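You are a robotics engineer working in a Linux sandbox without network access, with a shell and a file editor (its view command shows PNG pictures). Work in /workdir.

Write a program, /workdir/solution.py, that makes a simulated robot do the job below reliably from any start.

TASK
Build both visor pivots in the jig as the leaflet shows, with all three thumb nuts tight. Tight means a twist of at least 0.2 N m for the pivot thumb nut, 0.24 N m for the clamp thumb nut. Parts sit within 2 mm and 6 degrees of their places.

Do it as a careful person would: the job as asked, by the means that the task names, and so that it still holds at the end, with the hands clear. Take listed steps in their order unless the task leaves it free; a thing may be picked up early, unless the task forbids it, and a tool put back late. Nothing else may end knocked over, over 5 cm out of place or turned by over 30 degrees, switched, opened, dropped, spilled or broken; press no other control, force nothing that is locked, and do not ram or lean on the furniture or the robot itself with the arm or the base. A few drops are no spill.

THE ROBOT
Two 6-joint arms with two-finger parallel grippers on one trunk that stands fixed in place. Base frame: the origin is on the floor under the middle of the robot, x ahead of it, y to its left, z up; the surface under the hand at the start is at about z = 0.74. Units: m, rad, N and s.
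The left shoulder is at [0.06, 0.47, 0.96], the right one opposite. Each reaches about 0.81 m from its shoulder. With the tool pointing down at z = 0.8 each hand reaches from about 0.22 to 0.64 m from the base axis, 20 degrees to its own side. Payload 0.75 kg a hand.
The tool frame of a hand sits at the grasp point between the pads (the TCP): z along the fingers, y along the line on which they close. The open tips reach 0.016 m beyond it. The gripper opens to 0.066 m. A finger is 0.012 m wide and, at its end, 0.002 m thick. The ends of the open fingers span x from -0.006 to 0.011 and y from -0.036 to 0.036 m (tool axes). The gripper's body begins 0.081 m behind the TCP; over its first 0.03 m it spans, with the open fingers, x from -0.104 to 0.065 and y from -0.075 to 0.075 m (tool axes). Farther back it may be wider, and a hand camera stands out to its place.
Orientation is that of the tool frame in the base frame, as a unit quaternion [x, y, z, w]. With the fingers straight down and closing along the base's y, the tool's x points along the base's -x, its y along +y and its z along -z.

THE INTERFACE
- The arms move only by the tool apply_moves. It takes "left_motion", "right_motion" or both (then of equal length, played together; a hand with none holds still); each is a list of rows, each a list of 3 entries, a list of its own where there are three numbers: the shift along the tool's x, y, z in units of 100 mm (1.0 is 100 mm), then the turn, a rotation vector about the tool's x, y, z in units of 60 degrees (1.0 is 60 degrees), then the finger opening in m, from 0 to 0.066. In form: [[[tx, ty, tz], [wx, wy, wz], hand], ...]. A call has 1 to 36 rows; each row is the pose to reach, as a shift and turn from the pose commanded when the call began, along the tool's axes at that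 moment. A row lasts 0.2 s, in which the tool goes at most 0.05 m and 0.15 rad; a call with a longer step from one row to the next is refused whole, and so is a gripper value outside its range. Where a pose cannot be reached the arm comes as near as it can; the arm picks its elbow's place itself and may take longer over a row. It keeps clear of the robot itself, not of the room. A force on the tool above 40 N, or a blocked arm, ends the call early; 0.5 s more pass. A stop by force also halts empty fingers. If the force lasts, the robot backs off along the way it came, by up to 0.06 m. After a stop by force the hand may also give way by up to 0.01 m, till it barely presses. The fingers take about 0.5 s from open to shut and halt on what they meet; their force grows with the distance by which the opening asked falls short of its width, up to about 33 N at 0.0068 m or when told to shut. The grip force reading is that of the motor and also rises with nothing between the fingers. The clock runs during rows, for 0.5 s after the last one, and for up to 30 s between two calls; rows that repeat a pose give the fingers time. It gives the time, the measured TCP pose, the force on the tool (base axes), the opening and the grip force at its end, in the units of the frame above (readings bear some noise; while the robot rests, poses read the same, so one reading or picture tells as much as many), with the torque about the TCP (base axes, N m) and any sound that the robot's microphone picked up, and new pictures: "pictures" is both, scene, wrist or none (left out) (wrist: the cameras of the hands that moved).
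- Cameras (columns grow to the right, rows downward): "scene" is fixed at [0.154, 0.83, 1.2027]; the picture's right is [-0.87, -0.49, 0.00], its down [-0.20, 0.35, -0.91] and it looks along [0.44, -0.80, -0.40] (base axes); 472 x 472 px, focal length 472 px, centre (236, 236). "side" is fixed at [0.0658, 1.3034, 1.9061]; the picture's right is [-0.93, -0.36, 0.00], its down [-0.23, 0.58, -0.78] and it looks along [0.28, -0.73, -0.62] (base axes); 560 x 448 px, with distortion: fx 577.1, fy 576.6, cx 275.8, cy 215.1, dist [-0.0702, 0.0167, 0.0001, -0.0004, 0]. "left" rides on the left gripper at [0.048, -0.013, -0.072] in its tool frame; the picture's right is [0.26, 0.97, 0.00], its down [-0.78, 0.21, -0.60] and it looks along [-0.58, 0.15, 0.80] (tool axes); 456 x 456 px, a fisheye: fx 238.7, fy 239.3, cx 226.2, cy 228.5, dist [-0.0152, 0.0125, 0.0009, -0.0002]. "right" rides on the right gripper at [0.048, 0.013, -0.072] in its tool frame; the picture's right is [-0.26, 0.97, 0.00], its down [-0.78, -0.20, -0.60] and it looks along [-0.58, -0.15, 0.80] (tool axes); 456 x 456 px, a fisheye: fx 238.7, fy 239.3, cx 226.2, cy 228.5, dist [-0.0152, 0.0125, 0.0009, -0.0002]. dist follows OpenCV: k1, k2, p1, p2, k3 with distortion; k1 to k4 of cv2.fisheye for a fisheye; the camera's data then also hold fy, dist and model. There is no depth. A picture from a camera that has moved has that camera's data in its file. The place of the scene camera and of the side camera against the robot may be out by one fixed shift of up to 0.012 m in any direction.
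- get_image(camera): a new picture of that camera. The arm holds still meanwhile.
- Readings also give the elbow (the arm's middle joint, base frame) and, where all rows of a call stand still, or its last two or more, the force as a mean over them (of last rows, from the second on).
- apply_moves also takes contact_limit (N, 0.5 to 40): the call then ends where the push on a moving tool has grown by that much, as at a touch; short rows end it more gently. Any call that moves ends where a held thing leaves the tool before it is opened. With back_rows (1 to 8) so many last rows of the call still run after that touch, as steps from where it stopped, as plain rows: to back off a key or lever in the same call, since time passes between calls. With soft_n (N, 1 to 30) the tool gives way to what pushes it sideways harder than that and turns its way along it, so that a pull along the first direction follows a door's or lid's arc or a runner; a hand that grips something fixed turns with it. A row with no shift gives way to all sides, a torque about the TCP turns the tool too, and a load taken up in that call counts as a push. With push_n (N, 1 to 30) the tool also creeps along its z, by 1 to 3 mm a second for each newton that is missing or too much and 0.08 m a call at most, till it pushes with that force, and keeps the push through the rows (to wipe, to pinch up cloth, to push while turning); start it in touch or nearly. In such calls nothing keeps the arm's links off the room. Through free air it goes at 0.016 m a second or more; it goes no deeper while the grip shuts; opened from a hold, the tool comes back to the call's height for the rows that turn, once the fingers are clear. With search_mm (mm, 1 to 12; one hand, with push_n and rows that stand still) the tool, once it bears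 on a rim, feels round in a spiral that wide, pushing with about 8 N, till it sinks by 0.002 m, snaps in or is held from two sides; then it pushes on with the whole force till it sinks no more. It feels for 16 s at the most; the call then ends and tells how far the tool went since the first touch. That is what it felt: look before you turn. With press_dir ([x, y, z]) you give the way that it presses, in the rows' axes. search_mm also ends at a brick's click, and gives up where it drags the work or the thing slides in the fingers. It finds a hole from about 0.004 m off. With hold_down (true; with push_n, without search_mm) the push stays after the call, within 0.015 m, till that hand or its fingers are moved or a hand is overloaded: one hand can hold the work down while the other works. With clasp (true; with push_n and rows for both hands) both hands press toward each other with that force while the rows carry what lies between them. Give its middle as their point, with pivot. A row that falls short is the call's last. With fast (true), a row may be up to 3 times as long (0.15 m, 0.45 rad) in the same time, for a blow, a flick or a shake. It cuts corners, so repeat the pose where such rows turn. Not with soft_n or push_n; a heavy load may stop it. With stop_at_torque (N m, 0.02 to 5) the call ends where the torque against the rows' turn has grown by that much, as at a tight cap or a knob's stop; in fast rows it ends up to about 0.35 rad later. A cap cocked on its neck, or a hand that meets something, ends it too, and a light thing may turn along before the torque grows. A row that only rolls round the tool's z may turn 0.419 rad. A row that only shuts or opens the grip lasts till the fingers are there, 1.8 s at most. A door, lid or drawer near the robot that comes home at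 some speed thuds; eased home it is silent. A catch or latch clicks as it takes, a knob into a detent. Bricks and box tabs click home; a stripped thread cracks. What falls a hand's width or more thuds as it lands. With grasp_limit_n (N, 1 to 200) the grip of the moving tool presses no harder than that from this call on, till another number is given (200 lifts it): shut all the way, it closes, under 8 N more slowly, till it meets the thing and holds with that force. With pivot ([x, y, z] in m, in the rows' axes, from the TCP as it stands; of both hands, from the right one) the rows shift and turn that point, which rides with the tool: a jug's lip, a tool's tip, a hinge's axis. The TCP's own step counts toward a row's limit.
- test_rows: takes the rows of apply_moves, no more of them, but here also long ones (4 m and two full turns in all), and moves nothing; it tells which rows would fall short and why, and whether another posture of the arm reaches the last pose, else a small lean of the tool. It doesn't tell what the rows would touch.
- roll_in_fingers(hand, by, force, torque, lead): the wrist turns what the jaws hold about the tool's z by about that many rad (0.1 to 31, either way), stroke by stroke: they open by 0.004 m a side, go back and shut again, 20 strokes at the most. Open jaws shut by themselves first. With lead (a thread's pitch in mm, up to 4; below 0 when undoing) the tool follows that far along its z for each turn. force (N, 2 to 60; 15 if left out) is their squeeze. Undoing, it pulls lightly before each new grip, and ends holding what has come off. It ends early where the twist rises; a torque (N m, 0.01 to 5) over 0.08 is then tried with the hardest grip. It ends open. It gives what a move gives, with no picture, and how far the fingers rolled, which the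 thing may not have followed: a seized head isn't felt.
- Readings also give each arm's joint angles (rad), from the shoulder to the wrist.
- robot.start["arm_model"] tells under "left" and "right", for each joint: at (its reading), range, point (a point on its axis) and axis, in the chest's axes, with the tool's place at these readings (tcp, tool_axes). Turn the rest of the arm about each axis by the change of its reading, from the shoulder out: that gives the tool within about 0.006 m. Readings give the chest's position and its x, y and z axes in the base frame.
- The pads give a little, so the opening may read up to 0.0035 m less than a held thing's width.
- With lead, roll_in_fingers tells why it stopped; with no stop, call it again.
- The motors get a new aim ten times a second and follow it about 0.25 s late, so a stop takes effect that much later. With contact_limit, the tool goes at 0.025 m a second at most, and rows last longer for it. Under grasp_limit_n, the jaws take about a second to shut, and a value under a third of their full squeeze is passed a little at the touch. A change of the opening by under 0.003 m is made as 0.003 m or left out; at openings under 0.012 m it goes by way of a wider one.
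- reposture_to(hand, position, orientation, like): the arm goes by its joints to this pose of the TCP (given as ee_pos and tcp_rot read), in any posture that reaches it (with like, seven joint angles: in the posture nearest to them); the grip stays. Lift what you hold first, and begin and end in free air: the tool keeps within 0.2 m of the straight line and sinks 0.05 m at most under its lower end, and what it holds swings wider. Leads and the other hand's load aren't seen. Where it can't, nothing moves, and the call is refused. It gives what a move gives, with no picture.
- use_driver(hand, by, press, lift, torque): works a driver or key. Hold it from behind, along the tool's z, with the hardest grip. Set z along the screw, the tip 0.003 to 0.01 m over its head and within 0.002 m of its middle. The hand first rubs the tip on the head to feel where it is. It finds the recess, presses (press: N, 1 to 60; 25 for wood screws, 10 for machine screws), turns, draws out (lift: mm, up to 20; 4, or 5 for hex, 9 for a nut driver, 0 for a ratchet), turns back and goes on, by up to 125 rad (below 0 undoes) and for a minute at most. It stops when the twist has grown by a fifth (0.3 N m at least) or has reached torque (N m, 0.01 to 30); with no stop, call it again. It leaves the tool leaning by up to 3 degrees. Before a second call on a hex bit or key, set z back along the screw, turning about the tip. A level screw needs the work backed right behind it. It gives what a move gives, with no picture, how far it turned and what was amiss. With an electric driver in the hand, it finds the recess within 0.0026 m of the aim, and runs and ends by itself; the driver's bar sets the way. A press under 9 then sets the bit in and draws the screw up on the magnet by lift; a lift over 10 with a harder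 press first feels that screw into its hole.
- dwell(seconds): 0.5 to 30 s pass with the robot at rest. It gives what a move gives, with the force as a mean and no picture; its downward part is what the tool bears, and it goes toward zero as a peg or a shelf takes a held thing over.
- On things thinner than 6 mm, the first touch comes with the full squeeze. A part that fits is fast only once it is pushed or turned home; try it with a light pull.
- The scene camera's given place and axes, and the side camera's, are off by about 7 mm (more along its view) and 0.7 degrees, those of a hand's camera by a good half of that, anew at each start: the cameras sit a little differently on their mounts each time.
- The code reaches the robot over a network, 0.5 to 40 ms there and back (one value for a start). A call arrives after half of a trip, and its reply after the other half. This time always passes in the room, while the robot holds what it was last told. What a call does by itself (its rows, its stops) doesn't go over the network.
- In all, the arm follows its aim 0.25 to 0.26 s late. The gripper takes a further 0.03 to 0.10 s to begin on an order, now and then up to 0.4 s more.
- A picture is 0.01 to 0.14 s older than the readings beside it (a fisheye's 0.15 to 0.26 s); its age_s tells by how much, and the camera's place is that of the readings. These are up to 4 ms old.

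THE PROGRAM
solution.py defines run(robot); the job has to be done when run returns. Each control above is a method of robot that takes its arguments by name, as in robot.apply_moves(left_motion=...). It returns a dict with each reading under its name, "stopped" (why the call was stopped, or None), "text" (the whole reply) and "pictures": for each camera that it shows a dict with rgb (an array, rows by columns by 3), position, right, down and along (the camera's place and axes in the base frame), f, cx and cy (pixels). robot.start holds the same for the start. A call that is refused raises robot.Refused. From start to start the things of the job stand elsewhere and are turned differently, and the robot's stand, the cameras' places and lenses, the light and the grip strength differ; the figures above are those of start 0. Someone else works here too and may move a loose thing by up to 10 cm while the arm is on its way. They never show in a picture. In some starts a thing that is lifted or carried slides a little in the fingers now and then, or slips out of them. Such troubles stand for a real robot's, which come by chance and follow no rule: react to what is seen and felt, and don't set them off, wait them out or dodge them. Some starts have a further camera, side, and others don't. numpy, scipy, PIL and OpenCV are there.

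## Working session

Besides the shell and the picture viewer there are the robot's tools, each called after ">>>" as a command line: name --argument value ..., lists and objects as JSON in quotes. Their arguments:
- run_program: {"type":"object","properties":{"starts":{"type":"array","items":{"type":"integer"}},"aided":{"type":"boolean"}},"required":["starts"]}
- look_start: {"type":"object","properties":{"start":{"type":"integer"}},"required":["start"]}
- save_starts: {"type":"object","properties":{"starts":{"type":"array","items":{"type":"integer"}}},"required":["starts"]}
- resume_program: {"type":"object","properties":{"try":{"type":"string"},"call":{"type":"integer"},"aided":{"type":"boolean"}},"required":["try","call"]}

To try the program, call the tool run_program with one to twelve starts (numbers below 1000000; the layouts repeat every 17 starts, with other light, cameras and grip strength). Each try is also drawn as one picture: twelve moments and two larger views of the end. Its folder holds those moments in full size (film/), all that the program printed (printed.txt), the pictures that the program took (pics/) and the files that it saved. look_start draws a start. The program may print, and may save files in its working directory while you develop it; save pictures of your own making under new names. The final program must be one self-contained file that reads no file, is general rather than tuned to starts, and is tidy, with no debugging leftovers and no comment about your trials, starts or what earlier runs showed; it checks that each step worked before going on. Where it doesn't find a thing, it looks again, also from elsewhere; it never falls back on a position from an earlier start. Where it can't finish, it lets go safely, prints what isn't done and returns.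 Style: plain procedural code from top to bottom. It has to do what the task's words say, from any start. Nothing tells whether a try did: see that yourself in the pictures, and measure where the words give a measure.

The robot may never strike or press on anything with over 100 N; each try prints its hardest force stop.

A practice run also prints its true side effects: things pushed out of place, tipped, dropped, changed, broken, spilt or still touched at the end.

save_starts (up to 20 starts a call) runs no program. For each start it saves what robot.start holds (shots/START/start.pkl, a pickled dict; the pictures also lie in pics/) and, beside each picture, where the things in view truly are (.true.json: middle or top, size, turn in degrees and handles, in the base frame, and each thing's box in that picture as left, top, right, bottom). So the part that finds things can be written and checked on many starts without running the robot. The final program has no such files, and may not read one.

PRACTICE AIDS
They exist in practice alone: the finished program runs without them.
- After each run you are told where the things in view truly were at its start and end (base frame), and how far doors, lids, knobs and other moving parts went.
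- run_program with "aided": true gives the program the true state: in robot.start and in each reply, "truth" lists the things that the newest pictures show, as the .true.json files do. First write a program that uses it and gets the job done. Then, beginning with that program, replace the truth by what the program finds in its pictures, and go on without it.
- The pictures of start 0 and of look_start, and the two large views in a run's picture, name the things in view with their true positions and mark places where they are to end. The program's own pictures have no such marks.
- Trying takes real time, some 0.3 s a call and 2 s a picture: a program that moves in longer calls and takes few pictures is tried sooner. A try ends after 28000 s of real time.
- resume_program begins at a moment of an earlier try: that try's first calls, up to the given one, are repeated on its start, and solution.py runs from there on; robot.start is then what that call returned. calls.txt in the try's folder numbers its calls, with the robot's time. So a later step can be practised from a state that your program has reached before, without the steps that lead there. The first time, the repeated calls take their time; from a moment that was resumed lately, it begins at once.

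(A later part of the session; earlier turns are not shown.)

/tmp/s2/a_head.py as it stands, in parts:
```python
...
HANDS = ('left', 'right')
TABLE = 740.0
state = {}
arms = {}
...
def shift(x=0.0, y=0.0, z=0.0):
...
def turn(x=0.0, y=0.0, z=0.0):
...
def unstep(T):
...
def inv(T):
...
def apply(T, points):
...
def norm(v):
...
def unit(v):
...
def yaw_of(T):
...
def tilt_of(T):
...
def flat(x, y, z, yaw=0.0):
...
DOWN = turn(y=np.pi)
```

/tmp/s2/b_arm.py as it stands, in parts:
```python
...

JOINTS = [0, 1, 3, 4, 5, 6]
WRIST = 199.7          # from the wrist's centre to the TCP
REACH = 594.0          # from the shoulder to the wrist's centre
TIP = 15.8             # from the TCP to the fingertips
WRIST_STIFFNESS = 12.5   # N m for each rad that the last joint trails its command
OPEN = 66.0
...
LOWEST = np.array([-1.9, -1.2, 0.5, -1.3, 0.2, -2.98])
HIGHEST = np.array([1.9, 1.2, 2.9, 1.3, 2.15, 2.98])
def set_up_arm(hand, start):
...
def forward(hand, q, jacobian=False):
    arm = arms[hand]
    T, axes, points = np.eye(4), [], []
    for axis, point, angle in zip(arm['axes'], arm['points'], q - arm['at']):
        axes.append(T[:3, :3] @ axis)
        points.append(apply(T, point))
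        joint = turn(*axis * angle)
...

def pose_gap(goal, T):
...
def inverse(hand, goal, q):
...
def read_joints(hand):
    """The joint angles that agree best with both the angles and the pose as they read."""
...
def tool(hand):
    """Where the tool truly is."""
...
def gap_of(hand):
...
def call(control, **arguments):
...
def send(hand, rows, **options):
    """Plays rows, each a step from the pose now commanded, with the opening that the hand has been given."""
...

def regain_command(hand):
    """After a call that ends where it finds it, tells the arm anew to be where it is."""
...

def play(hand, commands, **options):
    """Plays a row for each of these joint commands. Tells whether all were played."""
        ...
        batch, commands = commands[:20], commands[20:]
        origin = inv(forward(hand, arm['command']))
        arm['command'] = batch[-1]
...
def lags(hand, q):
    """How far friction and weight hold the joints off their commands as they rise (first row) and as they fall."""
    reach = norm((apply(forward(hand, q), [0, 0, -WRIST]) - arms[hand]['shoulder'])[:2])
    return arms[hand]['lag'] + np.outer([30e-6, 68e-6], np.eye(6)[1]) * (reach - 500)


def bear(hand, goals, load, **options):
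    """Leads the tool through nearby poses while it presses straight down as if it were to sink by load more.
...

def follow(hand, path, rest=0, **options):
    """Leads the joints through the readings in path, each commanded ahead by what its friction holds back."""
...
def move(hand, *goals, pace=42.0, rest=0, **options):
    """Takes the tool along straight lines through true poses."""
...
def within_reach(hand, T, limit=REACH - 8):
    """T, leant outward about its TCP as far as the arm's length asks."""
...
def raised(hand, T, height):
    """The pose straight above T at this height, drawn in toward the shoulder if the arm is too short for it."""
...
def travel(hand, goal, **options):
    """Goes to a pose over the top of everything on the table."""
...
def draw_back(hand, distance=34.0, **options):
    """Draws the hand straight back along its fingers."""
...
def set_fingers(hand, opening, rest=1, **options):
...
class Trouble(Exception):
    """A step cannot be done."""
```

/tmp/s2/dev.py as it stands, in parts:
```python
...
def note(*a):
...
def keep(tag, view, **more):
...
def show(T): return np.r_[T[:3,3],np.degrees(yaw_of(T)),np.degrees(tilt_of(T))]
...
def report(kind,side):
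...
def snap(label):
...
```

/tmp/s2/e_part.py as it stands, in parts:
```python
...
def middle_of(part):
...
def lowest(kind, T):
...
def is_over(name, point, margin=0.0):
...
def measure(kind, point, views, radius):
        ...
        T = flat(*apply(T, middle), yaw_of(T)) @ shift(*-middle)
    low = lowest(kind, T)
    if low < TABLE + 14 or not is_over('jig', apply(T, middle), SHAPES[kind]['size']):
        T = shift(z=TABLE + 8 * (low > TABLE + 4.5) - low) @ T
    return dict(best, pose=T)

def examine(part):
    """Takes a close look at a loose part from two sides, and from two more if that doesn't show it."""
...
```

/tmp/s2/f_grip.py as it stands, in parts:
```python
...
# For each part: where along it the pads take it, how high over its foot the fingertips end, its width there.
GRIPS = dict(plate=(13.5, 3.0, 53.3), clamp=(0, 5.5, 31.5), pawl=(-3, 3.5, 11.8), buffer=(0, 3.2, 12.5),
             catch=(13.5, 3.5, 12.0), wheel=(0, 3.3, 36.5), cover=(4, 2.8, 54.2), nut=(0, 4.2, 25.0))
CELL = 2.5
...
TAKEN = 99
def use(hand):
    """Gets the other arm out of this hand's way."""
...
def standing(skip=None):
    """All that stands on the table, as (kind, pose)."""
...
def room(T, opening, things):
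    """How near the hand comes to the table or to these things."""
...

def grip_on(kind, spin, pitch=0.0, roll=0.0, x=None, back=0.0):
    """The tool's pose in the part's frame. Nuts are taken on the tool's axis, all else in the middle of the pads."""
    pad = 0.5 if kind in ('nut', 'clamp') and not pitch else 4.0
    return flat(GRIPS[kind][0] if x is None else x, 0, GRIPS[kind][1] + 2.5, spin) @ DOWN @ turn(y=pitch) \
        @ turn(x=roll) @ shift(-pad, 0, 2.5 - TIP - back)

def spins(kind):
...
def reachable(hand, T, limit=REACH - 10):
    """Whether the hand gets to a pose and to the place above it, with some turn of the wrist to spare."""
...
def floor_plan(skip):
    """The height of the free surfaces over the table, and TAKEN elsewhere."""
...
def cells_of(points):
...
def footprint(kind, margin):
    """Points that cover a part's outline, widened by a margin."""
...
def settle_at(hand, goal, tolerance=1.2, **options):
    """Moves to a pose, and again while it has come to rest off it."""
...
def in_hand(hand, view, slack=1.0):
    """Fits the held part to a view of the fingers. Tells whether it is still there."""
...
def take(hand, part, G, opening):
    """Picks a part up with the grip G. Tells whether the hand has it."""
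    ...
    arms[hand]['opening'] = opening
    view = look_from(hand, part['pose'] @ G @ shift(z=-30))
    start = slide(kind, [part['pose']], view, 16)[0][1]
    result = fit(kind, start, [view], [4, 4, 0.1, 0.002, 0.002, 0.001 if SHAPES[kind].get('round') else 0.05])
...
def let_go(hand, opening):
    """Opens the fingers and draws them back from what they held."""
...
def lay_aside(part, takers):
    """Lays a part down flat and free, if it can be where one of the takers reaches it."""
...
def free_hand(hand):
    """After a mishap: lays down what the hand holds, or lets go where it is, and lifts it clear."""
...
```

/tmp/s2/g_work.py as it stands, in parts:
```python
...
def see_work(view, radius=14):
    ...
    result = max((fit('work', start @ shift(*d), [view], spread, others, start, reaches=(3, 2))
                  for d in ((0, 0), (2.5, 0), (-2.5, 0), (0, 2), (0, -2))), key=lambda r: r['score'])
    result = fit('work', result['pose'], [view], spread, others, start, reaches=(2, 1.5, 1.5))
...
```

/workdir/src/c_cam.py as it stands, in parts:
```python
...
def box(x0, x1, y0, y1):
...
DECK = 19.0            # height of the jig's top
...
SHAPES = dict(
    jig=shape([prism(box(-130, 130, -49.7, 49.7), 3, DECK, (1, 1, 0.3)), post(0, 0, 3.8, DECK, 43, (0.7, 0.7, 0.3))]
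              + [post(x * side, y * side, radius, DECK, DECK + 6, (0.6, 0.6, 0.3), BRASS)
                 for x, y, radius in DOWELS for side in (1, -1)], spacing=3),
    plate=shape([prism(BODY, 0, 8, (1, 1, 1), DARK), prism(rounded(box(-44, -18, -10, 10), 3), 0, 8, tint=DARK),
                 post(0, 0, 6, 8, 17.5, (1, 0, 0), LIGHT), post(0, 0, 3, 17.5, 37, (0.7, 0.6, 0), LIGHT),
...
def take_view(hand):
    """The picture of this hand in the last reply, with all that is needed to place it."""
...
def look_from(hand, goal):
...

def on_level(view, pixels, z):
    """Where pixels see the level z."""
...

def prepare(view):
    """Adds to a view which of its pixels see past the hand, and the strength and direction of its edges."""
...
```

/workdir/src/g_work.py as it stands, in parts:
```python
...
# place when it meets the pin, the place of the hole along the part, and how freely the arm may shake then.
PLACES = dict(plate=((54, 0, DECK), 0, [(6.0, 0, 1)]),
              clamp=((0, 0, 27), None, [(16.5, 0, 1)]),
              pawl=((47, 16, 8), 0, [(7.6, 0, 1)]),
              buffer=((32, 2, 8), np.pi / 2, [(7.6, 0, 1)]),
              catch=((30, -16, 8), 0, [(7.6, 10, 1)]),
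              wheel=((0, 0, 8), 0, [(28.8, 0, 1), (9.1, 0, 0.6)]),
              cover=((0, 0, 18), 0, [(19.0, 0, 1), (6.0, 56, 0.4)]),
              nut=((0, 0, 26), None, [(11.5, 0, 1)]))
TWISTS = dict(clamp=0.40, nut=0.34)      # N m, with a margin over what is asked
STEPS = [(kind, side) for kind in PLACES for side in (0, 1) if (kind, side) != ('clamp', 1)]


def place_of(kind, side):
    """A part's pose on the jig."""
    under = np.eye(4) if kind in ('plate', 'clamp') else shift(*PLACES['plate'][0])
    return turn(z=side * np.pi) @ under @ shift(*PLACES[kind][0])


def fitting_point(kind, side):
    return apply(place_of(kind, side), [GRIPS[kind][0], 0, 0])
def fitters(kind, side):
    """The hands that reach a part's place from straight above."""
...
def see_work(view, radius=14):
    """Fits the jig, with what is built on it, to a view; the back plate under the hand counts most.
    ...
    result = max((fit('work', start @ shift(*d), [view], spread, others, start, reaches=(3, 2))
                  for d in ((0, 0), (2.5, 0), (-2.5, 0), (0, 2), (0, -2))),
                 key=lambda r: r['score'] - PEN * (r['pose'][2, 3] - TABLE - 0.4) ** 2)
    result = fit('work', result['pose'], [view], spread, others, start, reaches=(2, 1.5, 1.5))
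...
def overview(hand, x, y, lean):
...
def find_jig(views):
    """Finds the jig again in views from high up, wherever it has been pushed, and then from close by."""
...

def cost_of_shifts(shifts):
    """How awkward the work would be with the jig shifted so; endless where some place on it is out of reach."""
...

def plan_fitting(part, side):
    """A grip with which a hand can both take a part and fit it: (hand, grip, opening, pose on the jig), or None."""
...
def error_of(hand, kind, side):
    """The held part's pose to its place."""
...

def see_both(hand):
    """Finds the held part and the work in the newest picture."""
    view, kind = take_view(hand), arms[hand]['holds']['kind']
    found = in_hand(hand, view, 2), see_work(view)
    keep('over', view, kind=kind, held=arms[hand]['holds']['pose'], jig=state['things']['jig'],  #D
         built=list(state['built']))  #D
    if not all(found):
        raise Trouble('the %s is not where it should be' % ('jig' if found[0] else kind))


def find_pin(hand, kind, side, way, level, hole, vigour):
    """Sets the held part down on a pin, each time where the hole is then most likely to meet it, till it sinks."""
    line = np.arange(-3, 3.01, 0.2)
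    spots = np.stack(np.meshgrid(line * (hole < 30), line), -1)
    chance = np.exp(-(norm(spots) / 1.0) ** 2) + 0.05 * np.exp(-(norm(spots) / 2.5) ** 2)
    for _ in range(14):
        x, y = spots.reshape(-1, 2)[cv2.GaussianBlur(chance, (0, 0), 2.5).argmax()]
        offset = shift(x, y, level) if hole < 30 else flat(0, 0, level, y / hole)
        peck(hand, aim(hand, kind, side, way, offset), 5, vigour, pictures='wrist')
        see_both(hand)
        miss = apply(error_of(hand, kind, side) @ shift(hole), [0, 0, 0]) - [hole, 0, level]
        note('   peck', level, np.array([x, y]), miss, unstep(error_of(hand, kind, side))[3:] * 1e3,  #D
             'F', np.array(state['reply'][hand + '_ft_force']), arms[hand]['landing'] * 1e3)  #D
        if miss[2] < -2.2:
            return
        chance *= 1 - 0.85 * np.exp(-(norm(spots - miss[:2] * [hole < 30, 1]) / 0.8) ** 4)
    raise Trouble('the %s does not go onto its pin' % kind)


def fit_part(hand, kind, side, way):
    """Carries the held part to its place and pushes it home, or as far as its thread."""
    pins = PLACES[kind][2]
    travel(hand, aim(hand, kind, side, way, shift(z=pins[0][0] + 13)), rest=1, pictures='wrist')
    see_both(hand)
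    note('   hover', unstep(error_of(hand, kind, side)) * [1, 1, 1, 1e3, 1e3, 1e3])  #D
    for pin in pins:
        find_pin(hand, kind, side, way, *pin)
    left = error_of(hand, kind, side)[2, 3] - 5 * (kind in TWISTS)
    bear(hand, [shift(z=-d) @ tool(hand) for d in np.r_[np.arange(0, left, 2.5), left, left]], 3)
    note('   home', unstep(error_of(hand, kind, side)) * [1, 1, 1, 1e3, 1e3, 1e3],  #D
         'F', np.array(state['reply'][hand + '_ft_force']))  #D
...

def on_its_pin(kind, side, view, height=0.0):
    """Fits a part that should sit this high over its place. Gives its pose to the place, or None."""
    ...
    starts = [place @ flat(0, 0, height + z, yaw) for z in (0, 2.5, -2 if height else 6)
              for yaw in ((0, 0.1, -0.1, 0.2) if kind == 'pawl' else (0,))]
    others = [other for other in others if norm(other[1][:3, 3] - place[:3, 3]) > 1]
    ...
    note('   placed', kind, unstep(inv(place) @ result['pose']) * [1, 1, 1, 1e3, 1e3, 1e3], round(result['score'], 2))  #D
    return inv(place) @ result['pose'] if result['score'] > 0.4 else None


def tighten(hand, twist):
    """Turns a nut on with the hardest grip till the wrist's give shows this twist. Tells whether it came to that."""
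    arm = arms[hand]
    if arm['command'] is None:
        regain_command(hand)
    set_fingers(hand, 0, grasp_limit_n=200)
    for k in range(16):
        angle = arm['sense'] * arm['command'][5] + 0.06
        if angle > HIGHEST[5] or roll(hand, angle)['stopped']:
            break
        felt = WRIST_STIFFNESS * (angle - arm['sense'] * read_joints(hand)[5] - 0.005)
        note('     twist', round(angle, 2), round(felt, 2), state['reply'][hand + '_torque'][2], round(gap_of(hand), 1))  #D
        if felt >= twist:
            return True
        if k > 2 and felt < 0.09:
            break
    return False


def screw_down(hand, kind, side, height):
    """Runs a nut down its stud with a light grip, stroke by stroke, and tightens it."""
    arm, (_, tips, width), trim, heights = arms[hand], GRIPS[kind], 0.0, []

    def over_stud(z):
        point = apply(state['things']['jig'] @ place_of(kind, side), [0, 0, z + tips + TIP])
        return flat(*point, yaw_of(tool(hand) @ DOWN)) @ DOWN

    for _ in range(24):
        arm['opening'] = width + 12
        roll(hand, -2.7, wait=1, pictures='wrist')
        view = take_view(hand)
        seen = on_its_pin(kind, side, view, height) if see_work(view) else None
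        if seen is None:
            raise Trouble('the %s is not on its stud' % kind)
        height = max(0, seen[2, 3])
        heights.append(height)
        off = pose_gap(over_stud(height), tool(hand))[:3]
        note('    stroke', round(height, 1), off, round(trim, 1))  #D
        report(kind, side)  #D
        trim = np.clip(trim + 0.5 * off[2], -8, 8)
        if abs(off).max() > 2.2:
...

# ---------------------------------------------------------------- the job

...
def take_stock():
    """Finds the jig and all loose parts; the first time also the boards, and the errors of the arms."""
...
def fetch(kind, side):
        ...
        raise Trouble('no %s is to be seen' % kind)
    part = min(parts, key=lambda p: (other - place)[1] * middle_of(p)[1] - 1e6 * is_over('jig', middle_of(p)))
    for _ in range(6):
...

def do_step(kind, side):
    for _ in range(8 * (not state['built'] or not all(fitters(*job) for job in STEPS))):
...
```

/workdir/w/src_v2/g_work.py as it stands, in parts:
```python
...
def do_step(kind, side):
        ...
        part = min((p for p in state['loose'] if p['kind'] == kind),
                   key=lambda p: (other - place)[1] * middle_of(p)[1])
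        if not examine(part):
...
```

```bash
cd /workdir; cp -r src w/src_v3b; python - <<'EOF'
import re
p='src/b_arm.py'; s=open(p).read()
a=s.index('def regain_command'); b=s.index('def play')
s=s[:a]+'''def renew_command(hand):
    """Tells the arm anew where it is to be, since rows only give steps from there; after a stop, where it is."""
    arm, here = arms[hand], np.clip(read_joints(hand) - 0.012 * SHOULDER, LOWEST - 0.05, HIGHEST + 0.05)
    for q in [here] if arm['command'] is None else [arm['command'], here]:
        T = forward(hand, q)
        try:
            call('reposture_to', hand=hand, position=(T[:3, 3] / 1000).tolist(),
                 orientation=Rotation.from_matrix(T[:3, :3]).as_quat().tolist(), like=np.insert(q, 2, 0).tolist())
        except state['robot'].Refused:
            continue
        arm['command'] = q
        return
    raise Trouble('the %s arm takes no command where it is' % hand)


def command_of(hand):
    """The joint angles that the arm has been told to take."""
    if arms[hand]['command'] is None:
        renew_command(hand)
    return arms[hand]['command']


'''+s[b:]
s=s.replace("origin = inv(forward(hand, arm['command']))","origin = inv(forward(hand, command_of(hand)))")
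s=s.replace("np.eye(6)[1]) * (reach - 500)","SHOULDER) * (reach - 500)")
s=s.replace("JOINTS = [0, 1, 3, 4, 5, 6]\n","JOINTS = [0, 1, 3, 4, 5, 6]\nSHOULDER = np.eye(6)[1]    # the joint that lowers the whole arm\n")
a=s.index('def bear'); b=s.index('def follow')
s=s[:a]+'''def bear(hand, goals, load):
    """Leads the tool through nearby poses while it presses straight down as if it were to sink by load more.
    With no load (None) the joints are left in the middle of their friction."""
    offsets, commands = arms[hand]['errors'][:6], []
    q = read_joints(hand) + offsets
    lag = lags(hand, q).mean(0)
    if load is not None:
        give = forward(hand, q, True)[1][2] * [0, 1, 1, 0, 0, 0]
        lag = np.r_[lag[0], lags(hand, q)[0, 1], lag[2:]] + load * give / (give @ give)
    for goal in goals:
        q = inverse(hand, goal, q)
        commands.append(q - offsets - lag)
    play(hand, commands)


def press_down(hand, distance, load):
    bear(hand, [shift(z=-d) @ tool(hand) for d in np.r_[np.arange(0, distance, 2.5), distance, distance]], load)


def lowered(hand, q, depth):
    """The joint angles with which the shoulder alone has let the tool down by depth."""
    return q - SHOULDER * depth / forward(hand, q, True)[1][2, 1]


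def lifted(hand, q, height):
    """The command with which the shoulder, that has come down under the command q, lifts the tool again."""
    return lowered(hand, q, -height) - SHOULDER * np.ptp(lags(hand, q)[:, 1])


def poise(hand, goal, above, vigour=1.0, tolerance=0.6, point=(0, 0, 0), **options):
    """Lifts the tool, shakes the joints loose and lets it down by the shoulder alone till it is so far above a nearby
    goal; and again, while a point that rides with the tool would miss its place there."""
    arm, offsets = arms[hand], arms[hand]['errors'][:6]
    aim = lowered(hand, inverse(hand, goal, read_joints(hand) + offsets), -above) - offsets
    swing = vigour * np.array([12, 0, -20, 20, 20, 20]) / 1000
    for k in range(5):
        q = aim - arm['landing']
        up = lifted(hand, q, 10 * vigour - above)
        rows = [up + swing * share for share in (1, 1, 0.5, 0.2, 0, 0)] + [(up + 2 * q) / 3, q, q]
        if not play(hand, [(command_of(hand) + rows[0]) / 2] + rows, **options):
            continue
        arm['landings'] += 1
        arm['landing'] += (read_joints(hand) - aim) / min(arm['landings'], 3)
        end = forward(hand, lowered(hand, read_joints(hand) + offsets, tool(hand)[2, 3] - goal[2, 3]))
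        note('     poise', (end - goal)[:2] @ np.r_[point, 1], round(tool(hand)[2, 3] - goal[2, 3], 1),  #D
             (read_joints(hand) - q) * 1e3, 'Fz', state['reply'][hand + '_ft_force'][2])  #D
        if norm(apply(end, point) - apply(goal, point)) < tolerance * (1 + k / 5):
            return


def sink(hand, depth, **options):
    """Lets the tool down slowly by the shoulder alone."""
    q = command_of(hand)
    play(hand, [lowered(hand, q, d) for d in np.r_[np.arange(2, depth, 2), depth, depth]], **options)


def roll(hand, angle, **options):
    """Turns the last joint so that the tool rolls to this angle from the middle of its range."""
    arm = arms[hand]
    by = angle - arm['sense'] * command_of(hand)[5]
    arm['command'] = np.r_[arm['command'][:5], arm['sense'] * angle]
    return send(hand, [np.eye(6)[5] * a for a in np.linspace(0, by, int(abs(by) / 0.41) + 2)[1:]], **options)


'''+s[b:]
s=s.replace('''    arm = arms[hand]
    if arm['command'] is None:
        regain_command(hand)
    last, command, run, commands = read_joints(hand), arm['command'], np.zeros(6), []
''','''    arm, command = arms[hand], command_of(hand)
    last, run, commands = read_joints(hand), np.zeros(6), []
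''')
open(p,'w').write(s)
p='src/c_cam.py'; s=open(p).read()
a=s.index('def on_level'); b=s.index('def prepare')
s=s[:a]+s[b:]
open(p,'w').write(s)
EOF
grep -n "regain_command\|peck(\|on_level" src/*.py; cat w/t_lay.py; cat w/t_plan.py; cat w/t_work.py | head -40
```

```text
src/g_work.py:143:        regain_command(hand)
src/g_work.py:202:        peck(hand, aim(hand, kind, side, way, offset), 5, vigour, pictures='wrist')
src/g_work.py:246:        regain_command(hand)
src/g_work.py:283:            peck(hand, over_stud(height), 0, 0.7)
import sys;sys.path.insert(0,'w')
from data import *
for r in RUNS:
    er,th,fr=pickle.load(open(f'/workdir/runs/{r}/cal.pkl','rb'))
    f=lambda T:'%4d %4d y%4d'%(T[0,3],T[1,3],np.degrees(np.arctan2(T[1,0],T[0,0])))
    print('%2d'%(int(r.split('start')[1])%17),r,'front',fr,'jig',f(th['jig']),'| L',f(th['left']),'| R',f(th['right']))
import sys,time;sys.path.insert(0,'w')
from data import *
import os;os.chdir('/tmp')
g=lib(*sorted(glob.glob('/workdir/src/[a-z]_*.py')),'/workdir/src/dev.py');G=type('G',(),g);g['note']=lambda *a:None
for r in sys.argv[1:] or RUNS:
    D,th=calibrated(g,r);G.state.update(things=th,built=[]);G.TRUTH.clear()
    for t in truths(D):G.TRUTH[t['name'],round(t['centre'][1],2)]=t
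    G.state['loose']=G.true_parts();t0=time.time()
    P=[];j0=G.show(th['jig'])
    try:
        for k in range(6):
            p=G.next_pull()
            if not p: break
            P.append(p[0][0]+'%d,%d'%tuple(p[1][:2]));th['jig']=G.shift(*p[1])@th['jig']
    except Exception as e: print(r,e,P);continue
    print(r,'front',G.state['front'],j0[[0,1,3]],P,th['jig'][:2,3],'%.1f'%(time.time()-t0))
    for p in G.state['loose']:
        c=G.apply(p['pose'],G.SHAPES[p['kind']]['corners'])
        if max(G.level_at(x) for x in c)>741: p['pose'][2,3]=748
    o=[]
    for kind,side in G.STEPS:
        place=G.apply(th['jig'],G.fitting_point(kind,side));other=G.apply(th['jig'],G.fitting_point(kind,1-side))
        part=min((p for p in G.state['loose'] if p['kind']==kind),key=lambda p:(other-place)[1]*G.middle_of(p)[1]);s=kind[:3]+':'
        for k in range(3):
            pl=G.plan_fitting(part,side)
            if pl: s+=pl[0][0].upper();break
            t0=time.time();pl=G.plan_move(part,G.fitters(kind,side))
            if not pl: s+='NONE';break
            s+=pl[0][0]+'%d'%np.degrees(G.tilt_of(pl[1]@G.DOWN))+('(%ds)'%(time.time()-t0) if time.time()-t0>3 else '');T=pl[3]@G.inv(pl[1]);part['pose']=G.flat(*T[:2,3],G.level_at(T[:3,3]),G.yaw_of(T))
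        o.append(s);G.state['loose']=[p for p in G.state['loose'] if p is not part]
    print('    ',*o)
"""t_work.py RUN tags [first last]: refits work and held part in logged views"""
import sys,time;sys.path.insert(0,'w')
from data import *
import os;os.chdir('/tmp')
g=lib(*sorted(glob.glob('/workdir/src/[a-z]_*.py')),'/workdir/src/dev.py');G=type('G',(),g);g['note']=lambda *a:None
D=load(sys.argv[1]);G.arms.update(D['arms']);G.state.update(D['state']);out=[]
lo,hi=map(int,sys.argv[3:5]) if len(sys.argv)>3 else (0,9999)
J0=None;G.state['reply']={'left_opening':0,'right_opening':0}
for e in D['log']:
    if e['tag'] not in sys.argv[2].split(',') or not lo<=e['call']<=hi:continue
    v=e['view'];h=v['hand'];G.state['built']=e['built'];G.state['things']['jig']=e['jig']
    if J0 is None:J0=G.flat(*e['jig'][:2,3],740,G.yaw_of(e['jig']))
    G.arms[h]['holds']=dict(kind=e['kind'],pose=e['held']) if 'held' in e else None
    t=time.time()
    if 'held' in e: G.in_hand(h,v)
    ok=G.see_work(v);t=time.time()-t
    J=G.state['things']['jig'];s=''
    if 'held' in e:
        P=G.view_tool(v)@G.arms[h]['holds']['pose']
        s=min((G.unstep(G.inv(J@G.place_of(e['kind'],side))@P)*[1,1,1,1e3,1e3,1e3] for side in (0,1)),key=lambda d:abs(d[:3]).sum()+abs(d[5])/100)
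    print(e['call'],e['tag'],e['kind'],h[0],ok,'jig',G.unstep(G.inv(J0)@J)*[1,1,1,1e3,1e3,1e3],'err',s,'%.1fs'%t)
    items=[(e['kind'],P)] if 'held' in e else []
    items+=[(k,J@T) for k,T in e['built'][::-1]]+[('jig',J)]
    im=draw(g,v,items,size=760,pad=45,gam=.55);cv2.putText(im,'%s %d'%(e['tag'],e['call']),(4,14),0,.5,(0,255,255));out.append(im)
mont(out[-4:],"/workdir/w/a.png",2)
```

```bash
cd /workdir; python - <<'EOF'
p='src/g_work.py'; s=open(p).read()
def sub(a,b,new):
    global s
    i=s.index(a); j=s.index(b,i+1) if b else len(s)
    s=s[:i]+new+s[j:]
sub('PLACES = dict(','def fitting_point','''PLACES = dict(plate=((54, 0, DECK), 0, [(6.0, 0, 1)]),
              clamp=((0, 0, 27), None, [(15.5, 0, 1)]),
              pawl=((47, 16, 8, -0.03), 0, [(8.0, 0, 1)]),
              buffer=((32, 2, 8), np.pi / 2, [(8.0, 0, 1)]),
              catch=((30, -16, 8), 0, [(8.0, 10, 1)]),
              wheel=((0, 0, 8), 0, [(29.0, 0, 1), (9.5, 0, 0.8)]),
              cover=((0, 0, 18), 0, [(19.0, 0, 1), (6.0, 56, 0.5)]),
              nut=((0, 0, 26), None, [(11.0, 0, 1)]))
TWISTS = dict(clamp=0.24, nut=0.2)       # N m, at least
STEPS = [(kind, side) for kind, sides in zip(PLACES, [(0, 1), (0,)] + [(1, 0), (0, 1)] * 3) for side in sides]


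def place_of(kind, side):
    """A part's pose on the jig."""
    under = np.eye(4) if kind in ('plate', 'clamp') else shift(*PLACES['plate'][0])
    return turn(z=side * np.pi) @ under @ flat(*PLACES[kind][0])


''')
s=s.replace('''for d in ((0, 0), (2.5, 0), (-2.5, 0), (0, 2), (0, -2))),
                 key=lambda r: r['score'] - PEN * (r['pose'][2, 3] - TABLE - 0.4) ** 2)''','''for d in ((0, 0), (2.5, 0), (-2.5, 0), (0, 2), (0, -2))), key=lambda r: r['score'])''')
sub('def cost_of_shifts','def plan_fitting','''# ---------------------------------------------------------------- bringing the jig within reach

def cost_of_shifts(jig, shifts):
    """How awkward the work would be with the jig shifted so; endless where some place on it is out of reach."""
    points = apply(jig, [fitting_point(*job) for job in STEPS])[:, :2]
    own = [int(side != (jig[1, 0] < 0) or kind == 'clamp') for kind, side in STEPS]
    far = np.array([norm(points + shifts[:, None] - arms[hand]['shoulder'][:2]) for hand in HANDS])
    spare = 10 * (shifts.any(1) | (jig is not state['things']['jig']))
    limit = REACH - 19 - spare
    passed_over = (far[own, :, range(len(own))] > limit + 4).sum(0)
    inside = apply(jig, SHAPES['jig']['corners'])[:, 0].min() + shifts[:, 0] - state['front'] - spare
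    return np.where((far.min(0).max(1) < limit) & (inside > -10), 25 * passed_over + 4 * (4 - inside).clip(0), np.inf)


def best_pull(jig):
    """What it costs to bring all places on the jig within reach by pulls, and the hand and the shift of the first of
    them, if one is needed. An arm is strong enough for a pull only near the line to its shoulder."""
    plan, under = floor_plan('jig'), np.zeros((121, 121), np.float32)
    outline = np.round(apply(turn(z=yaw_of(jig)), np.c_[box(-133, 133, -53, 53), np.zeros(4)])[:, 1::-1] / CELL)
    cv2.fillConvexPoly(under, outline.astype(np.int32) + 60, 1)
    plan[:cells_of(np.array([state['front'] - 15, 0]))[0]] = 8
    shifts = np.stack(np.meshgrid(np.arange(-280, 61, 5.0), np.arange(-240, 241, 5.0), indexing='ij'), -1)
    at, here = jig[:2, 3] + shifts, (56, 48)
    barred, parts = (cv2.filter2D(np.float32(plan == h), -1, under)[tuple(cells_of(at).T)].T for h in (8, TAKEN))
    toll = np.where(barred < barred[here] + 0.5, 150 * (parts > 0.5) + 5 * (barred > 0.5), np.inf)
    legs = []
    for hand, way, slant in product(HANDS, (1, -1), (0, 0.24, -0.24)):
        line = arms[hand]['shoulder'][:2] - at
        along, cost = way * unit(line) @ turn(z=slant)[:2, :2], 60.0
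        for length in np.arange(5, 185, 5):
            end = tuple(np.round((shifts + along * length) / 5 + here).astype(int).clip(0, (68, 96)).transpose(2, 0, 1))
            far = np.maximum(norm(line), norm(line - along * length))
            cost = cost + toll[end] + 3 - way + 4 * abs(slant) + np.where(far < REACH + 105, far > REACH + 40, np.inf)
            if length > 15 and length % 10 == 0:
                legs.append((hand, np.r_[along[here] * length, 0], end, cost))
    value = cost_of_shifts(jig, shifts.reshape(-1, 2)).reshape(toll.shape)
    stay = value[here]
    for _ in range(6):
        value = np.min([value] + [cost + value[end] for _, _, end, cost in legs], 0)
    first = min(legs, key=lambda leg: (leg[3] + value[leg[2]])[here])[:2]
    return value[here], first if value[here] < stay else None


def swung(jig, end, angle):
    """The jig's pose when a push from the side at one end (1 or -1) has swung it by this angle."""
    return jig @ shift(-70 * end) @ turn(z=angle) @ shift(70 * end)


def plan_push(end, angle):
    """How hard it is to swing the jig so, the hand for it, and the poses of its shut fingers to the jig as it stands."""
    jig, toward, found = state['things']['jig'], np.sign(end * angle), [(np.inf, None, None)]
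    stages = [swung(jig, end, angle * k) for k in np.linspace(0, 1.05, 7)]
    swept = floor_plan('jig')[tuple(cells_of(np.concatenate([apply(T, footprint('jig', 2)) for T in stages[1:]])).T)]
    for hand, (way, face) in product(HANDS, ((1, 11), (-1, 5))) if not (swept == 8).any() else ():
        touch = flat(105 * end, -toward * (50 + face), 7 + TIP, -way * toward * np.pi / 2) @ DOWN
        path = [T @ touch @ shift(-way * back) for T, back in zip([jig] + stages + stages[-1:], [12] + [0] * 7 + [22])]
        path = [within_reach(hand, T, REACH - 14) for T in path]
        across = max(abs(T[:2, 1] @ unit((T[:3, 3] - arms[hand]['shoulder'])[:2])) for T in path)
        lean = max(tilt_of(T @ DOWN) for T in path)
        if across < 0.8 and lean < 0.6 and all(reachable(hand, T, REACH) for T in path) \\
                and room(path[0], 0, standing()) > 2:
            cost = 110 + 60 * (across + lean) + 20 * (way < 0) + 300 * (swept == TAKEN).any()
            found.append((cost, hand, inv(jig) @ path))
    return min(found, key=lambda c: c[0])


def look_at_jig(hand, goal):
    view = look_from(hand, goal)
    keep('stud', view)  #D
    if not see_work(view, 25):
        raise Trouble('the jig is not where it was')


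def push_jig(hand, path, end, angle):
    """Swings the jig by pushing one end of it aside."""
    use(hand)
    arms[hand]['opening'] = OPEN
    look_at_jig(hand, shift(z=55) @ state['things']['jig'] @ path[0])
    set_fingers(hand, 0, grasp_limit_n=200)
    path = state['things']['jig'] @ path
    note('push', hand, end, angle, show(path[0] @ DOWN), show(path[-2] @ DOWN))  #D
    settle_at(hand, path[0], 2.5)
    move(hand, *path[1:-1], pace=8, rest=1)
    note('   pushed', pose_gap(path[-2], tool(hand))[:3], np.array(state['reply'][hand + '_ft_force']))  #D
    move(hand, shift(*(path[-1] - path[-2])[:3, 3] / 2 + [0, 0, 4]) @ tool(hand))
    draw_back(hand)
    state['things']['jig'] = swung(state['things']['jig'], end, angle)


def pull_jig(hand, d):
    """Takes the jig by its middle stud, or the nut on it, with one pad behind it, and slides it by d."""
    use(hand)
    stud = apply(state['things']['jig'], [0, 0, 32])
    out = unit((stud - arms[hand]['shoulder']) * [1, 1, 0])
    line = d * np.sign(d @ out)
    for lean in np.arange(0, 1.0, 0.04):
        G = turn(z=np.arctan2(line[1], line[0])) @ turn(y=-lean) @ turn(z=np.pi / 2) @ DOWN @ shift(-4, 0, 5 - TIP)
        if all(reachable(hand, shift(*stud + d * k) @ G, REACH - 12) for k in (0, 1)):
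            break
    arms[hand]['opening'] = opening = 28 + 20 * (len(state['built']) > 2)
    look_at_jig(hand, shift(*stud) @ G @ shift(z=-45))
    stud = apply(state['things']['jig'], [0, 0, 30 + 5 * lean + (5 + 8 * lean) * bool(state['built'])])
    note('pull', hand, stud, d, lean)  #D
    settle_at(hand, shift(*stud) @ G, 2.5)
    set_fingers(hand, 0, grasp_limit_n=200)
    start, give = tool(hand), 4 * unit(d) + 25 * (unit(d) - out * (unit(d) @ out)) + [0, 0, 7]
    for _ in range(3):
        if gap_of(hand) < 3 or move(hand, shift(*give) @ tool(hand), shift(*d + give) @ start, pace=8, rest=1):
            break
    bear(hand, [tool(hand)], None)
    note('   pulled', (tool(hand) - start)[:3, 3], gap_of(hand))  #D
    state['things']['jig'] = shift(*(tool(hand) - start)[:2, 3]) @ state['things']['jig']
    let_go(hand, opening)


def next_move():
    """The next pull or push that the jig needs, as the action and its arguments; None if it stands well."""
    jig = state['things']['jig']
    cost, pull = best_pull(jig)
    best = pull and (pull_jig, *pull)
    for end, angle in product((1, -1), (0.45, -0.45, 0.85, -0.85)):
        effort, hand, path = plan_push(end, angle)
        if effort < cost:
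            effort += best_pull(swung(jig, end, angle))[0]
        if effort < cost:
            cost, best = effort, (push_jig, hand, path, end, angle)
    note('plan', round(cost), show(jig), 'front', state['front'])  #D
    if cost == np.inf:
        raise Trouble('there is no room to bring the jig within reach')
    return best


def place_jig():
    """Pulls and swings the jig till the hands reach all places on it from straight above."""
    for _ in range(9):
        best = next_move()
        if best is None:
            return
        action, hand, *arguments = best
        action(hand, *arguments)
        x, y = state['things']['jig'][:2, 3]
        find_jig([overview(hand, x - 30 - 40 * k, y + 50 * k, 0) for k in (-1, 1)])
    if not all(fitters(*job) for job in STEPS):
        raise Trouble('the jig does not come within reach')


# ---------------------------------------------------------------- fitting parts

''')
sub('def see_both','def on_its_pin','''def see_both(hand):
    """Finds the held part and the work in a picture."""
    view, hold = take_view(hand), arms[hand]['holds']
    found = in_hand(hand, view, 2), see_work(view)
    keep('over', view, kind=hold['kind'], held=hold['pose'], jig=state['things']['jig'], built=list(state['built']))  #D
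    if not all(found):
        raise Trouble('the %s is not where it should be' % ('jig' if found[0] else hold['kind']))
    if tilt_of(DOWN @ hold['pose']) > 0.25:
        raise Trouble('the %s has tipped in the fingers' % hold['kind'])


def find_pin(hand, kind, side, way, level, hole, vigour):
    """Sets the held part down on a pin, each time where the hole is then most likely to meet it, till it sinks.
    A hole far along the part is met by swinging the part about the pin that it is on already."""
    def miss():
        return apply(error_of(hand, kind, side), [hole, 0, 0]) - [hole, 0, level]

    line, swings = np.arange(-3, 3.01, 0.2), hole > 30
    spots = np.stack(np.meshgrid(line * (not swings), line), -1)
    along_tool = spots @ (inv(state['things']['jig'] @ place_of(kind, side)) @ tool(hand))[:2, :2]
    chance = np.exp(-norm(along_tool / [1.2, 0.65]) ** 2) + 0.04 * np.exp(-norm(spots / 2.5) ** 2)
    arms[hand]['landings'] = 1
    for _ in range(13):
        x, y = spots.reshape(-1, 2)[cv2.GaussianBlur(chance, (0, 0), 2.5).argmax()]
        goal = aim(hand, kind, side, way, flat(0, 0, level, y / hole) if swings else shift(x, y, level))
        poise(hand, goal, 3, vigour, 1.5 if level > 25 else 0.6, apply(arms[hand]['holds']['pose'], [hole, 0, 0]))
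        sink(hand, max(2, miss()[2] + 4))
        note('     sunk', miss(), 'Fz', state['reply'][hand + '_ft_force'][2])  #D
        if miss()[2] > -3 and (miss()[2] < -1 or state['reply'][hand + '_ft_force'][2] < 4.7):
            sink(hand, 3)
        see_both(hand)
        note('   peck', level, np.array([x, y]), miss(), unstep(error_of(hand, kind, side))[3:] * 1e3,  #D
             'F', np.array(state['reply'][hand + '_ft_force']), arms[hand]['landing'] * 1e3)  #D
        if miss()[2] < -2.2:
            return
        chance *= 1 - 0.85 * np.exp(-(norm(spots - miss()[:2] * [not swings, 1]) / 0.8) ** 4)
    raise Trouble('the %s does not go onto its pin' % kind)


def fit_part(hand, kind, side, way):
    """Carries the held part to its place and pushes it home, or as far as its thread. Gives its height then."""
    pins = PLACES[kind][2]
    travel(hand, aim(hand, kind, side, way, shift(z=pins[0][0] + 11)))
    renew_command(hand)
    see_both(hand)
    note('   hover', unstep(error_of(hand, kind, side)) * [1, 1, 1, 1e3, 1e3, 1e3])  #D
    for k, pin in enumerate(pins):
        if k:
            press_down(hand, error_of(hand, kind, side)[2, 3] - pin[0] - 4, 0)
        find_pin(hand, kind, side, way, *pin)
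    press_down(hand, error_of(hand, kind, side)[2, 3] - 5 * (kind in TWISTS), 3)
    note('   home', unstep(error_of(hand, kind, side)) * [1, 1, 1, 1e3, 1e3, 1e3],  #D
         'F', np.array(state['reply'][hand + '_ft_force']))  #D
    bear(hand, [tool(hand)], None)
    height, arms[hand]['holds'] = error_of(hand, kind, side)[2, 3], None
    return height


''')
s=s.replace("for yaw in ((0, 0.1, -0.1, 0.2) if kind == 'pawl' else (0,))]","for yaw in ((0, 0.1, -0.1, 0.2, 0.33) if kind == 'pawl' else (0,))]")
sub('def tighten','# ---------------------------------------------------------------- the job','''def tighten(hand, twist):
    """Turns a nut on with the hardest grip till the wrist's give shows this twist. Gives the most that it showed."""
    arm, most = arms[hand], 0.0
    renew_command(hand)
    set_fingers(hand, 0, grasp_limit_n=200)
    gap = gap_of(hand)
    for k in range(16):
        angle = arm['sense'] * command_of(hand)[5] + 0.05
        if roll(hand, angle)['stopped'] or gap_of(hand) < gap - 1.5:
            break
        felt = WRIST_STIFFNESS * (angle - arm['sense'] * read_joints(hand)[5])
        note('     twist', round(angle, 2), round(felt, 2), state['reply'][hand + '_torque'][2], round(gap_of(hand), 1))  #D
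        most = max(most, felt)
        if most >= twist or k > 3 and most < 0.15:
            break
    return most


def screw_down(hand, kind, side, height):
    """Runs a nut down its stud with a light grip, stroke by stroke, and then tightens it.
    The wrist's friction is part of the twist that it shows, so that has to pass the twist that is asked."""
    def over_stud(z):
        point = apply(state['things']['jig'] @ place_of(kind, side), [0, 0, z + GRIPS[kind][1] + TIP])
        return flat(*point, yaw_of(tool(hand) @ DOWN)) @ DOWN

    heights, twists, snug, unseen = [], [], False, 0
    for _ in range(24):
        arms[hand]['opening'], arms[hand]['landings'] = GRIPS[kind][2] + 18, 2
        play(hand, [command_of(hand), lifted(hand, command_of(hand), 4)])
        roll(hand, -2.7)
        poise(hand, over_stud(height) @ shift(-3.5), 0, tolerance=1.3)
        view = take_view(hand)
        seen = on_its_pin(kind, side, view, height) if see_work(view) else None
        unseen = unseen + 1 if seen is None else 0
        if unseen > 2:
            raise Trouble('the %s is not on its stud' % kind)
        height = max(0, height - 0.8 if seen is None else seen[2, 3])
        heights.append(height)
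        note('    stroke', round(height, 1), apply(inv(tool(hand)), over_stud(height)[:3, 3]), snug)  #D
        report(kind, side)  #D
        if snug:
            twists.append(tighten(hand, TWISTS[kind] + 0.18))
            if max(twists) >= TWISTS[kind] + (0.18 if sum(twist > 0.15 for twist in twists) < 3 else 0.12):
                return
            snug = twists[-1] > 0.15
        else:
            set_fingers(hand, 0, rest=0, grasp_limit_n=16)
            stalled = len(heights) < 2 or 2.5 < height > heights[-2] - 0.3
            bear(hand, [over_stud(height - 1)], 0 if stalled else None)
            stopped = roll(hand, 2.7, stop_at_torque=0.1 if height < 2.5 else 0.2)['stopped']
            note('     rolled', apply(inv(tool(hand)), over_stud(height)[:3, 3]), round(gap_of(hand), 1))  #D
            snug = stopped and height < 2.5 or max(heights[-2:]) < 1
        bear(hand, [tool(hand)], None)
    raise Trouble('the %s does not come tight' % kind)


def finish(hand, kind, side, height):
    """Lets go of a fitted part, or first screws it down, and looks whether it sits in its place."""
    if kind in TWISTS:
        screw_down(hand, kind, side, height)
        bear(hand, [tool(hand)], None)
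    let_go(hand, GRIPS[kind][2] + 9)
    arms[hand]['opening'] = OPEN
    view = look_from(hand, raised(hand, shift(*tool(hand)[:2, 0] * -10) @ tool(hand), tool(hand)[2, 3] + 5))
    state['built'].append((kind, place_of(kind, side)))
    seen = on_its_pin(kind, side, view) if see_work(view) else None
    report(kind, side)  #D
    if seen is None or seen[2, 3] > 2.5:
        state['built'].pop()
        raise Trouble('the %s does not sit in its place' % kind)
    state['mistaken'] = []


def hover_over(kind, side):
    """Finds the work from above a part's place. Gives the hand, its grip on a part there, and the view."""
    place = state['things']['jig'] @ place_of(kind, side)
    grips = [(hand, grip_on(kind, spin)) for hand in HANDS for spin in spins(kind)]
    grips = [(hand, G) for hand, G in grips if reachable(hand, place @ G, REACH - 6)]
    if not grips:
        raise Trouble('no hand reaches the place of the %s' % kind)
    hand, G = min(grips, key=lambda grip: norm(pose_gap(place @ grip[1], tool(grip[0])) * [1, 1, 1, 40, 40, 40]))
    use(hand)
    arms[hand]['opening'] = OPEN
    view = look_from(hand, place @ G @ shift(z=-38))
    if not see_work(view):
        raise Trouble('the jig is not where it was')
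    return hand, G, view


def square_pawl(side):
    """A pawl is free to swing on its pin. Looks at it, and squares it between the pads where it has swung."""
    for tries_left in (3, 2, 1, 0):
        hand, G, view = hover_over('pawl', side)
        seen = on_its_pin('pawl', side, view)
        report('pawl', side)  #D
        if seen is not None and -0.05 < yaw_of(seen) < 0.04 + 0.05 * (tries_left < 2):
            return
        if tries_left:
            arms[hand]['opening'] = 22
            settle_at(hand, state['things']['jig'] @ place_of('pawl', side) @ G)
            set_fingers(hand, 0, grasp_limit_n=200)
            bear(hand, [tool(hand)], None)
            let_go(hand, 22)
    raise Trouble('the pawl does not lie square on its pin')


def found_in_place(kind, side):
    """After a mishap: looks whether the part sits on its pin all the same. Gives the hand and its height, or None."""
    hand, _, view = hover_over(kind, side)
    seen = on_its_pin(kind, side, view, 4 * (kind in TWISTS), 0.55)
    if seen is None or abs(seen[2, 3]) > (9.5 if kind in TWISTS else 2.5):
        return None
    middle = apply(state['things']['jig'] @ place_of(kind, side), SHAPES[kind]['middle'])
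    state['loose'] = [part for part in state['loose'] if part['kind'] != kind or norm(middle_of(part) - middle) > 30]
    return hand, seen[2, 3]


''')
s=s.replace("def on_its_pin(kind, side, view, height=0.0):","def on_its_pin(kind, side, view, height=0.0, score=0.4):").replace("return inv(place) @ result['pose'] if result['score'] > 0.4 else None","return inv(place) @ result['pose'] if result['score'] > score else None")
s=s.replace("(other - place)[1] * middle_of(p)[1] - 1e6 * is_over('jig', middle_of(p)))","(other - place)[1] * middle_of(p)[1])")
sub('def do_step',None,'''def do_step(kind, side, after_mishap):
    if not state['built'] or not all(fitters(*job) for job in STEPS):
        place_jig()
    fitted = found_in_place(kind, side) if after_mishap else None
    if fitted is None:
        for part in [part for part in state['loose'] if part['kind'] == kind and is_over('jig', middle_of(part))]:
            examine(part)
            lay_aside(part, fitters(kind, side))
        if kind in ('buffer', 'wheel', 'cover'):
            square_pawl(side)
        hand, way = fetch(kind, side)
        fitted = hand, fit_part(hand, kind, side, way)
    finish(fitted[0], kind, side, fitted[1])


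def run(robot):
    state.update(robot=robot, reply=robot.start, built=[], loose=[], mistaken=[])
    for hand in HANDS:
        set_up_arm(hand, robot.start)
    mishaps, unsure = [], True
    while len(state['built']) < len(STEPS) and mishaps.count(len(state['built'])) < 4 and len(mishaps) < 10:
        try:
            if unsure:
                for hand in HANDS:
                    free_hand(hand)
                take_stock()
            unsure = False
            snap(STEPS[len(state['built'])])  #D
            do_step(*STEPS[len(state['built'])], len(state['built']) in mishaps)
        except (Trouble, robot.Refused) as trouble:
            print('Mishap:', trouble)
            note('MISHAP', trouble)  #D
            mishaps.append(len(state['built']))
            unsure = True
    for hand in HANDS:
        for action in (free_hand, park):
            try:
                action(hand)
            except (Trouble, robot.Refused) as trouble:
                print('Mishap:', trouble)
    left_over = ['%s %d' % (kind, side + 1) for kind, side in STEPS[len(state['built']):]]
    print('Not done: ' + ', '.join(left_over) if left_over else 'Both pivots are built and all three nuts are tight.')
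''')
open(p,'w').write(s)

p='src/f_grip.py'; s=open(p).read()
s=s.replace("pawl=(-3, 3.5, 11.8)","pawl=(-2, 3.5, 11.8)").replace("nut=(0, 4.2, 25.0)","nut=(0, 3.5, 25.0)")
s=s.replace('''    """The tool's pose in the part's frame. Nuts are taken on the tool's axis, all else in the middle of the pads."""
    pad = 0.5 if kind in ('nut', 'clamp') and not pitch else 4.0
''','''    """The tool's pose in the part's frame, with the part in the middle of the pads."""
''').replace("@ turn(x=roll) @ shift(-pad, 0, 2.5 - TIP - back)","@ turn(x=roll) @ shift(-4, 0, 2.5 - TIP)").replace("x=None, back=0.0):","x=None):")
s=s.replace('''    view = look_from(hand, part['pose'] @ G @ shift(z=-30))
''','''    travel(hand, part['pose'] @ G @ shift(z=-30))
    renew_command(hand)
    view = take_view(hand)
''')
open(p,'w').write(s)

p='src/e_part.py'; s=open(p).read()
s=s.replace('''    low = lowest(kind, T)
    if low < TABLE + 14 or not is_over('jig', apply(T, middle), SHAPES[kind]['size']):
        T = shift(z=TABLE + 8 * (low > TABLE + 4.5) - low) @ T
''','''    if lowest(kind, T) < TABLE + 14 or not is_over('jig', apply(T, middle), SHAPES[kind]['size']):
        corners = apply(T, SHAPES[kind]['corners'])
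        T = shift(z=max(TABLE + 8 * any(is_over(hand, p, -2.5) for hand in HANDS) - p[2] for p in corners)) @ T
''')
open(p,'w').write(s)
EOF
python build.py dev; python w/lint.py; cat w/data.py
```

```text
1947 lines
unused: ['BRASS', 'time', 'true_parts']
long lines [1912, 1927, 1929, 1932, 1936, 1944, 1947]
import pickle,cv2,numpy as np,glob,sys
sys.path.insert(0,'/workdir/w')
from mont import mont
def load(run):
    D=pickle.load(open(f'/workdir/runs/{run}/log.pkl','rb'))
    for e in D['log']: e['view']['rgb']=cv2.imdecode(e['view'].pop('png'),1)
    return D
def lib(*files):
    g={'note':print,'keep':lambda *a,**k:None};files=files or sorted(glob.glob('/workdir/src/[a-z]_*.py'))
    for f in files: exec(compile(open(f).read(),f,'exec'),g)
    return g
np.set_printoptions(suppress=True,precision=1,linewidth=220)
NAMES={'pivot jig':'jig','back plate':'plate','ratchet wheel':'wheel','pawl':'pawl','buffer':'buffer','release catch':'catch','pivot cover':'cover','pivot thumb nut':'nut','clamp thumb nut':'clamp'}
def draw(g,view,items,s=3,crop=True,pad=14,gam=.7,size=None,dots=True):
    U=[]
    for kind,T in items:
        rows=g['visible_edges'](kind,T,view,[i for i in items if i[1] is not T]);u=g['project'](view,g['apply'](g['inv'](g['camera'](view))@T,rows[:,:3]));U.append(u)
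    u=np.concatenate(U) if U else np.zeros((0,2))
    a,b=(np.maximum(U[0].min(0)-pad,0).astype(int),np.minimum(U[0].max(0)+pad,455).astype(int)) if crop else (np.zeros(2,int),np.array([456,456]))
    if (b-a).min()<5: a,b=np.zeros(2,int),np.array([456,456])
    if size: s=size/(b-a).max()
    im=cv2.resize(view['rgb'][a[1]:b[1],a[0]:b[0],::-1],None,fx=s,fy=s,interpolation=cv2.INTER_CUBIC);im=((im/255.)**gam*255).astype(np.uint8)
    fr=g['is_free'](g['prepare'](view),u)
    for p,f in zip((u-a+.5)*s-.5,fr) if dots else (): cv2.circle(im,(int(round(p[0])),int(round(p[1]))),1 if s>3.5 else 0,(255,0,255) if f else (0,255,0),-1)
    return im
def setup(g,D):
    g['state'].clear();g['arms'].clear()
    for h in ('left','right'): g['set_up_arm'](h,D['start'])
def truths(D):
    T={}
    for L in [D['start'].get('truth')]+[e['truth'] for e in D['log']]:
        for t in L or []:
            if not any(n==t['name'] and np.linalg.norm(np.array(c)-t['centre'])<.01 for n,c in T): T[t['name'],tuple(t['centre'])]=t
    return list(T.values())
def calibrated(g,r):
    D=load(r);setup(g,D);er,th,fr=pickle.load(open(f'/workdir/runs/{r}/cal.pkl','rb'));g['state']['front']=fr
    for h in er:g['arms'][h].update(er[h])
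    return D,th
RUNS=[r.split('/')[-1] for r in sorted(glob.glob('/workdir/runs/00[78]_*'))]
```

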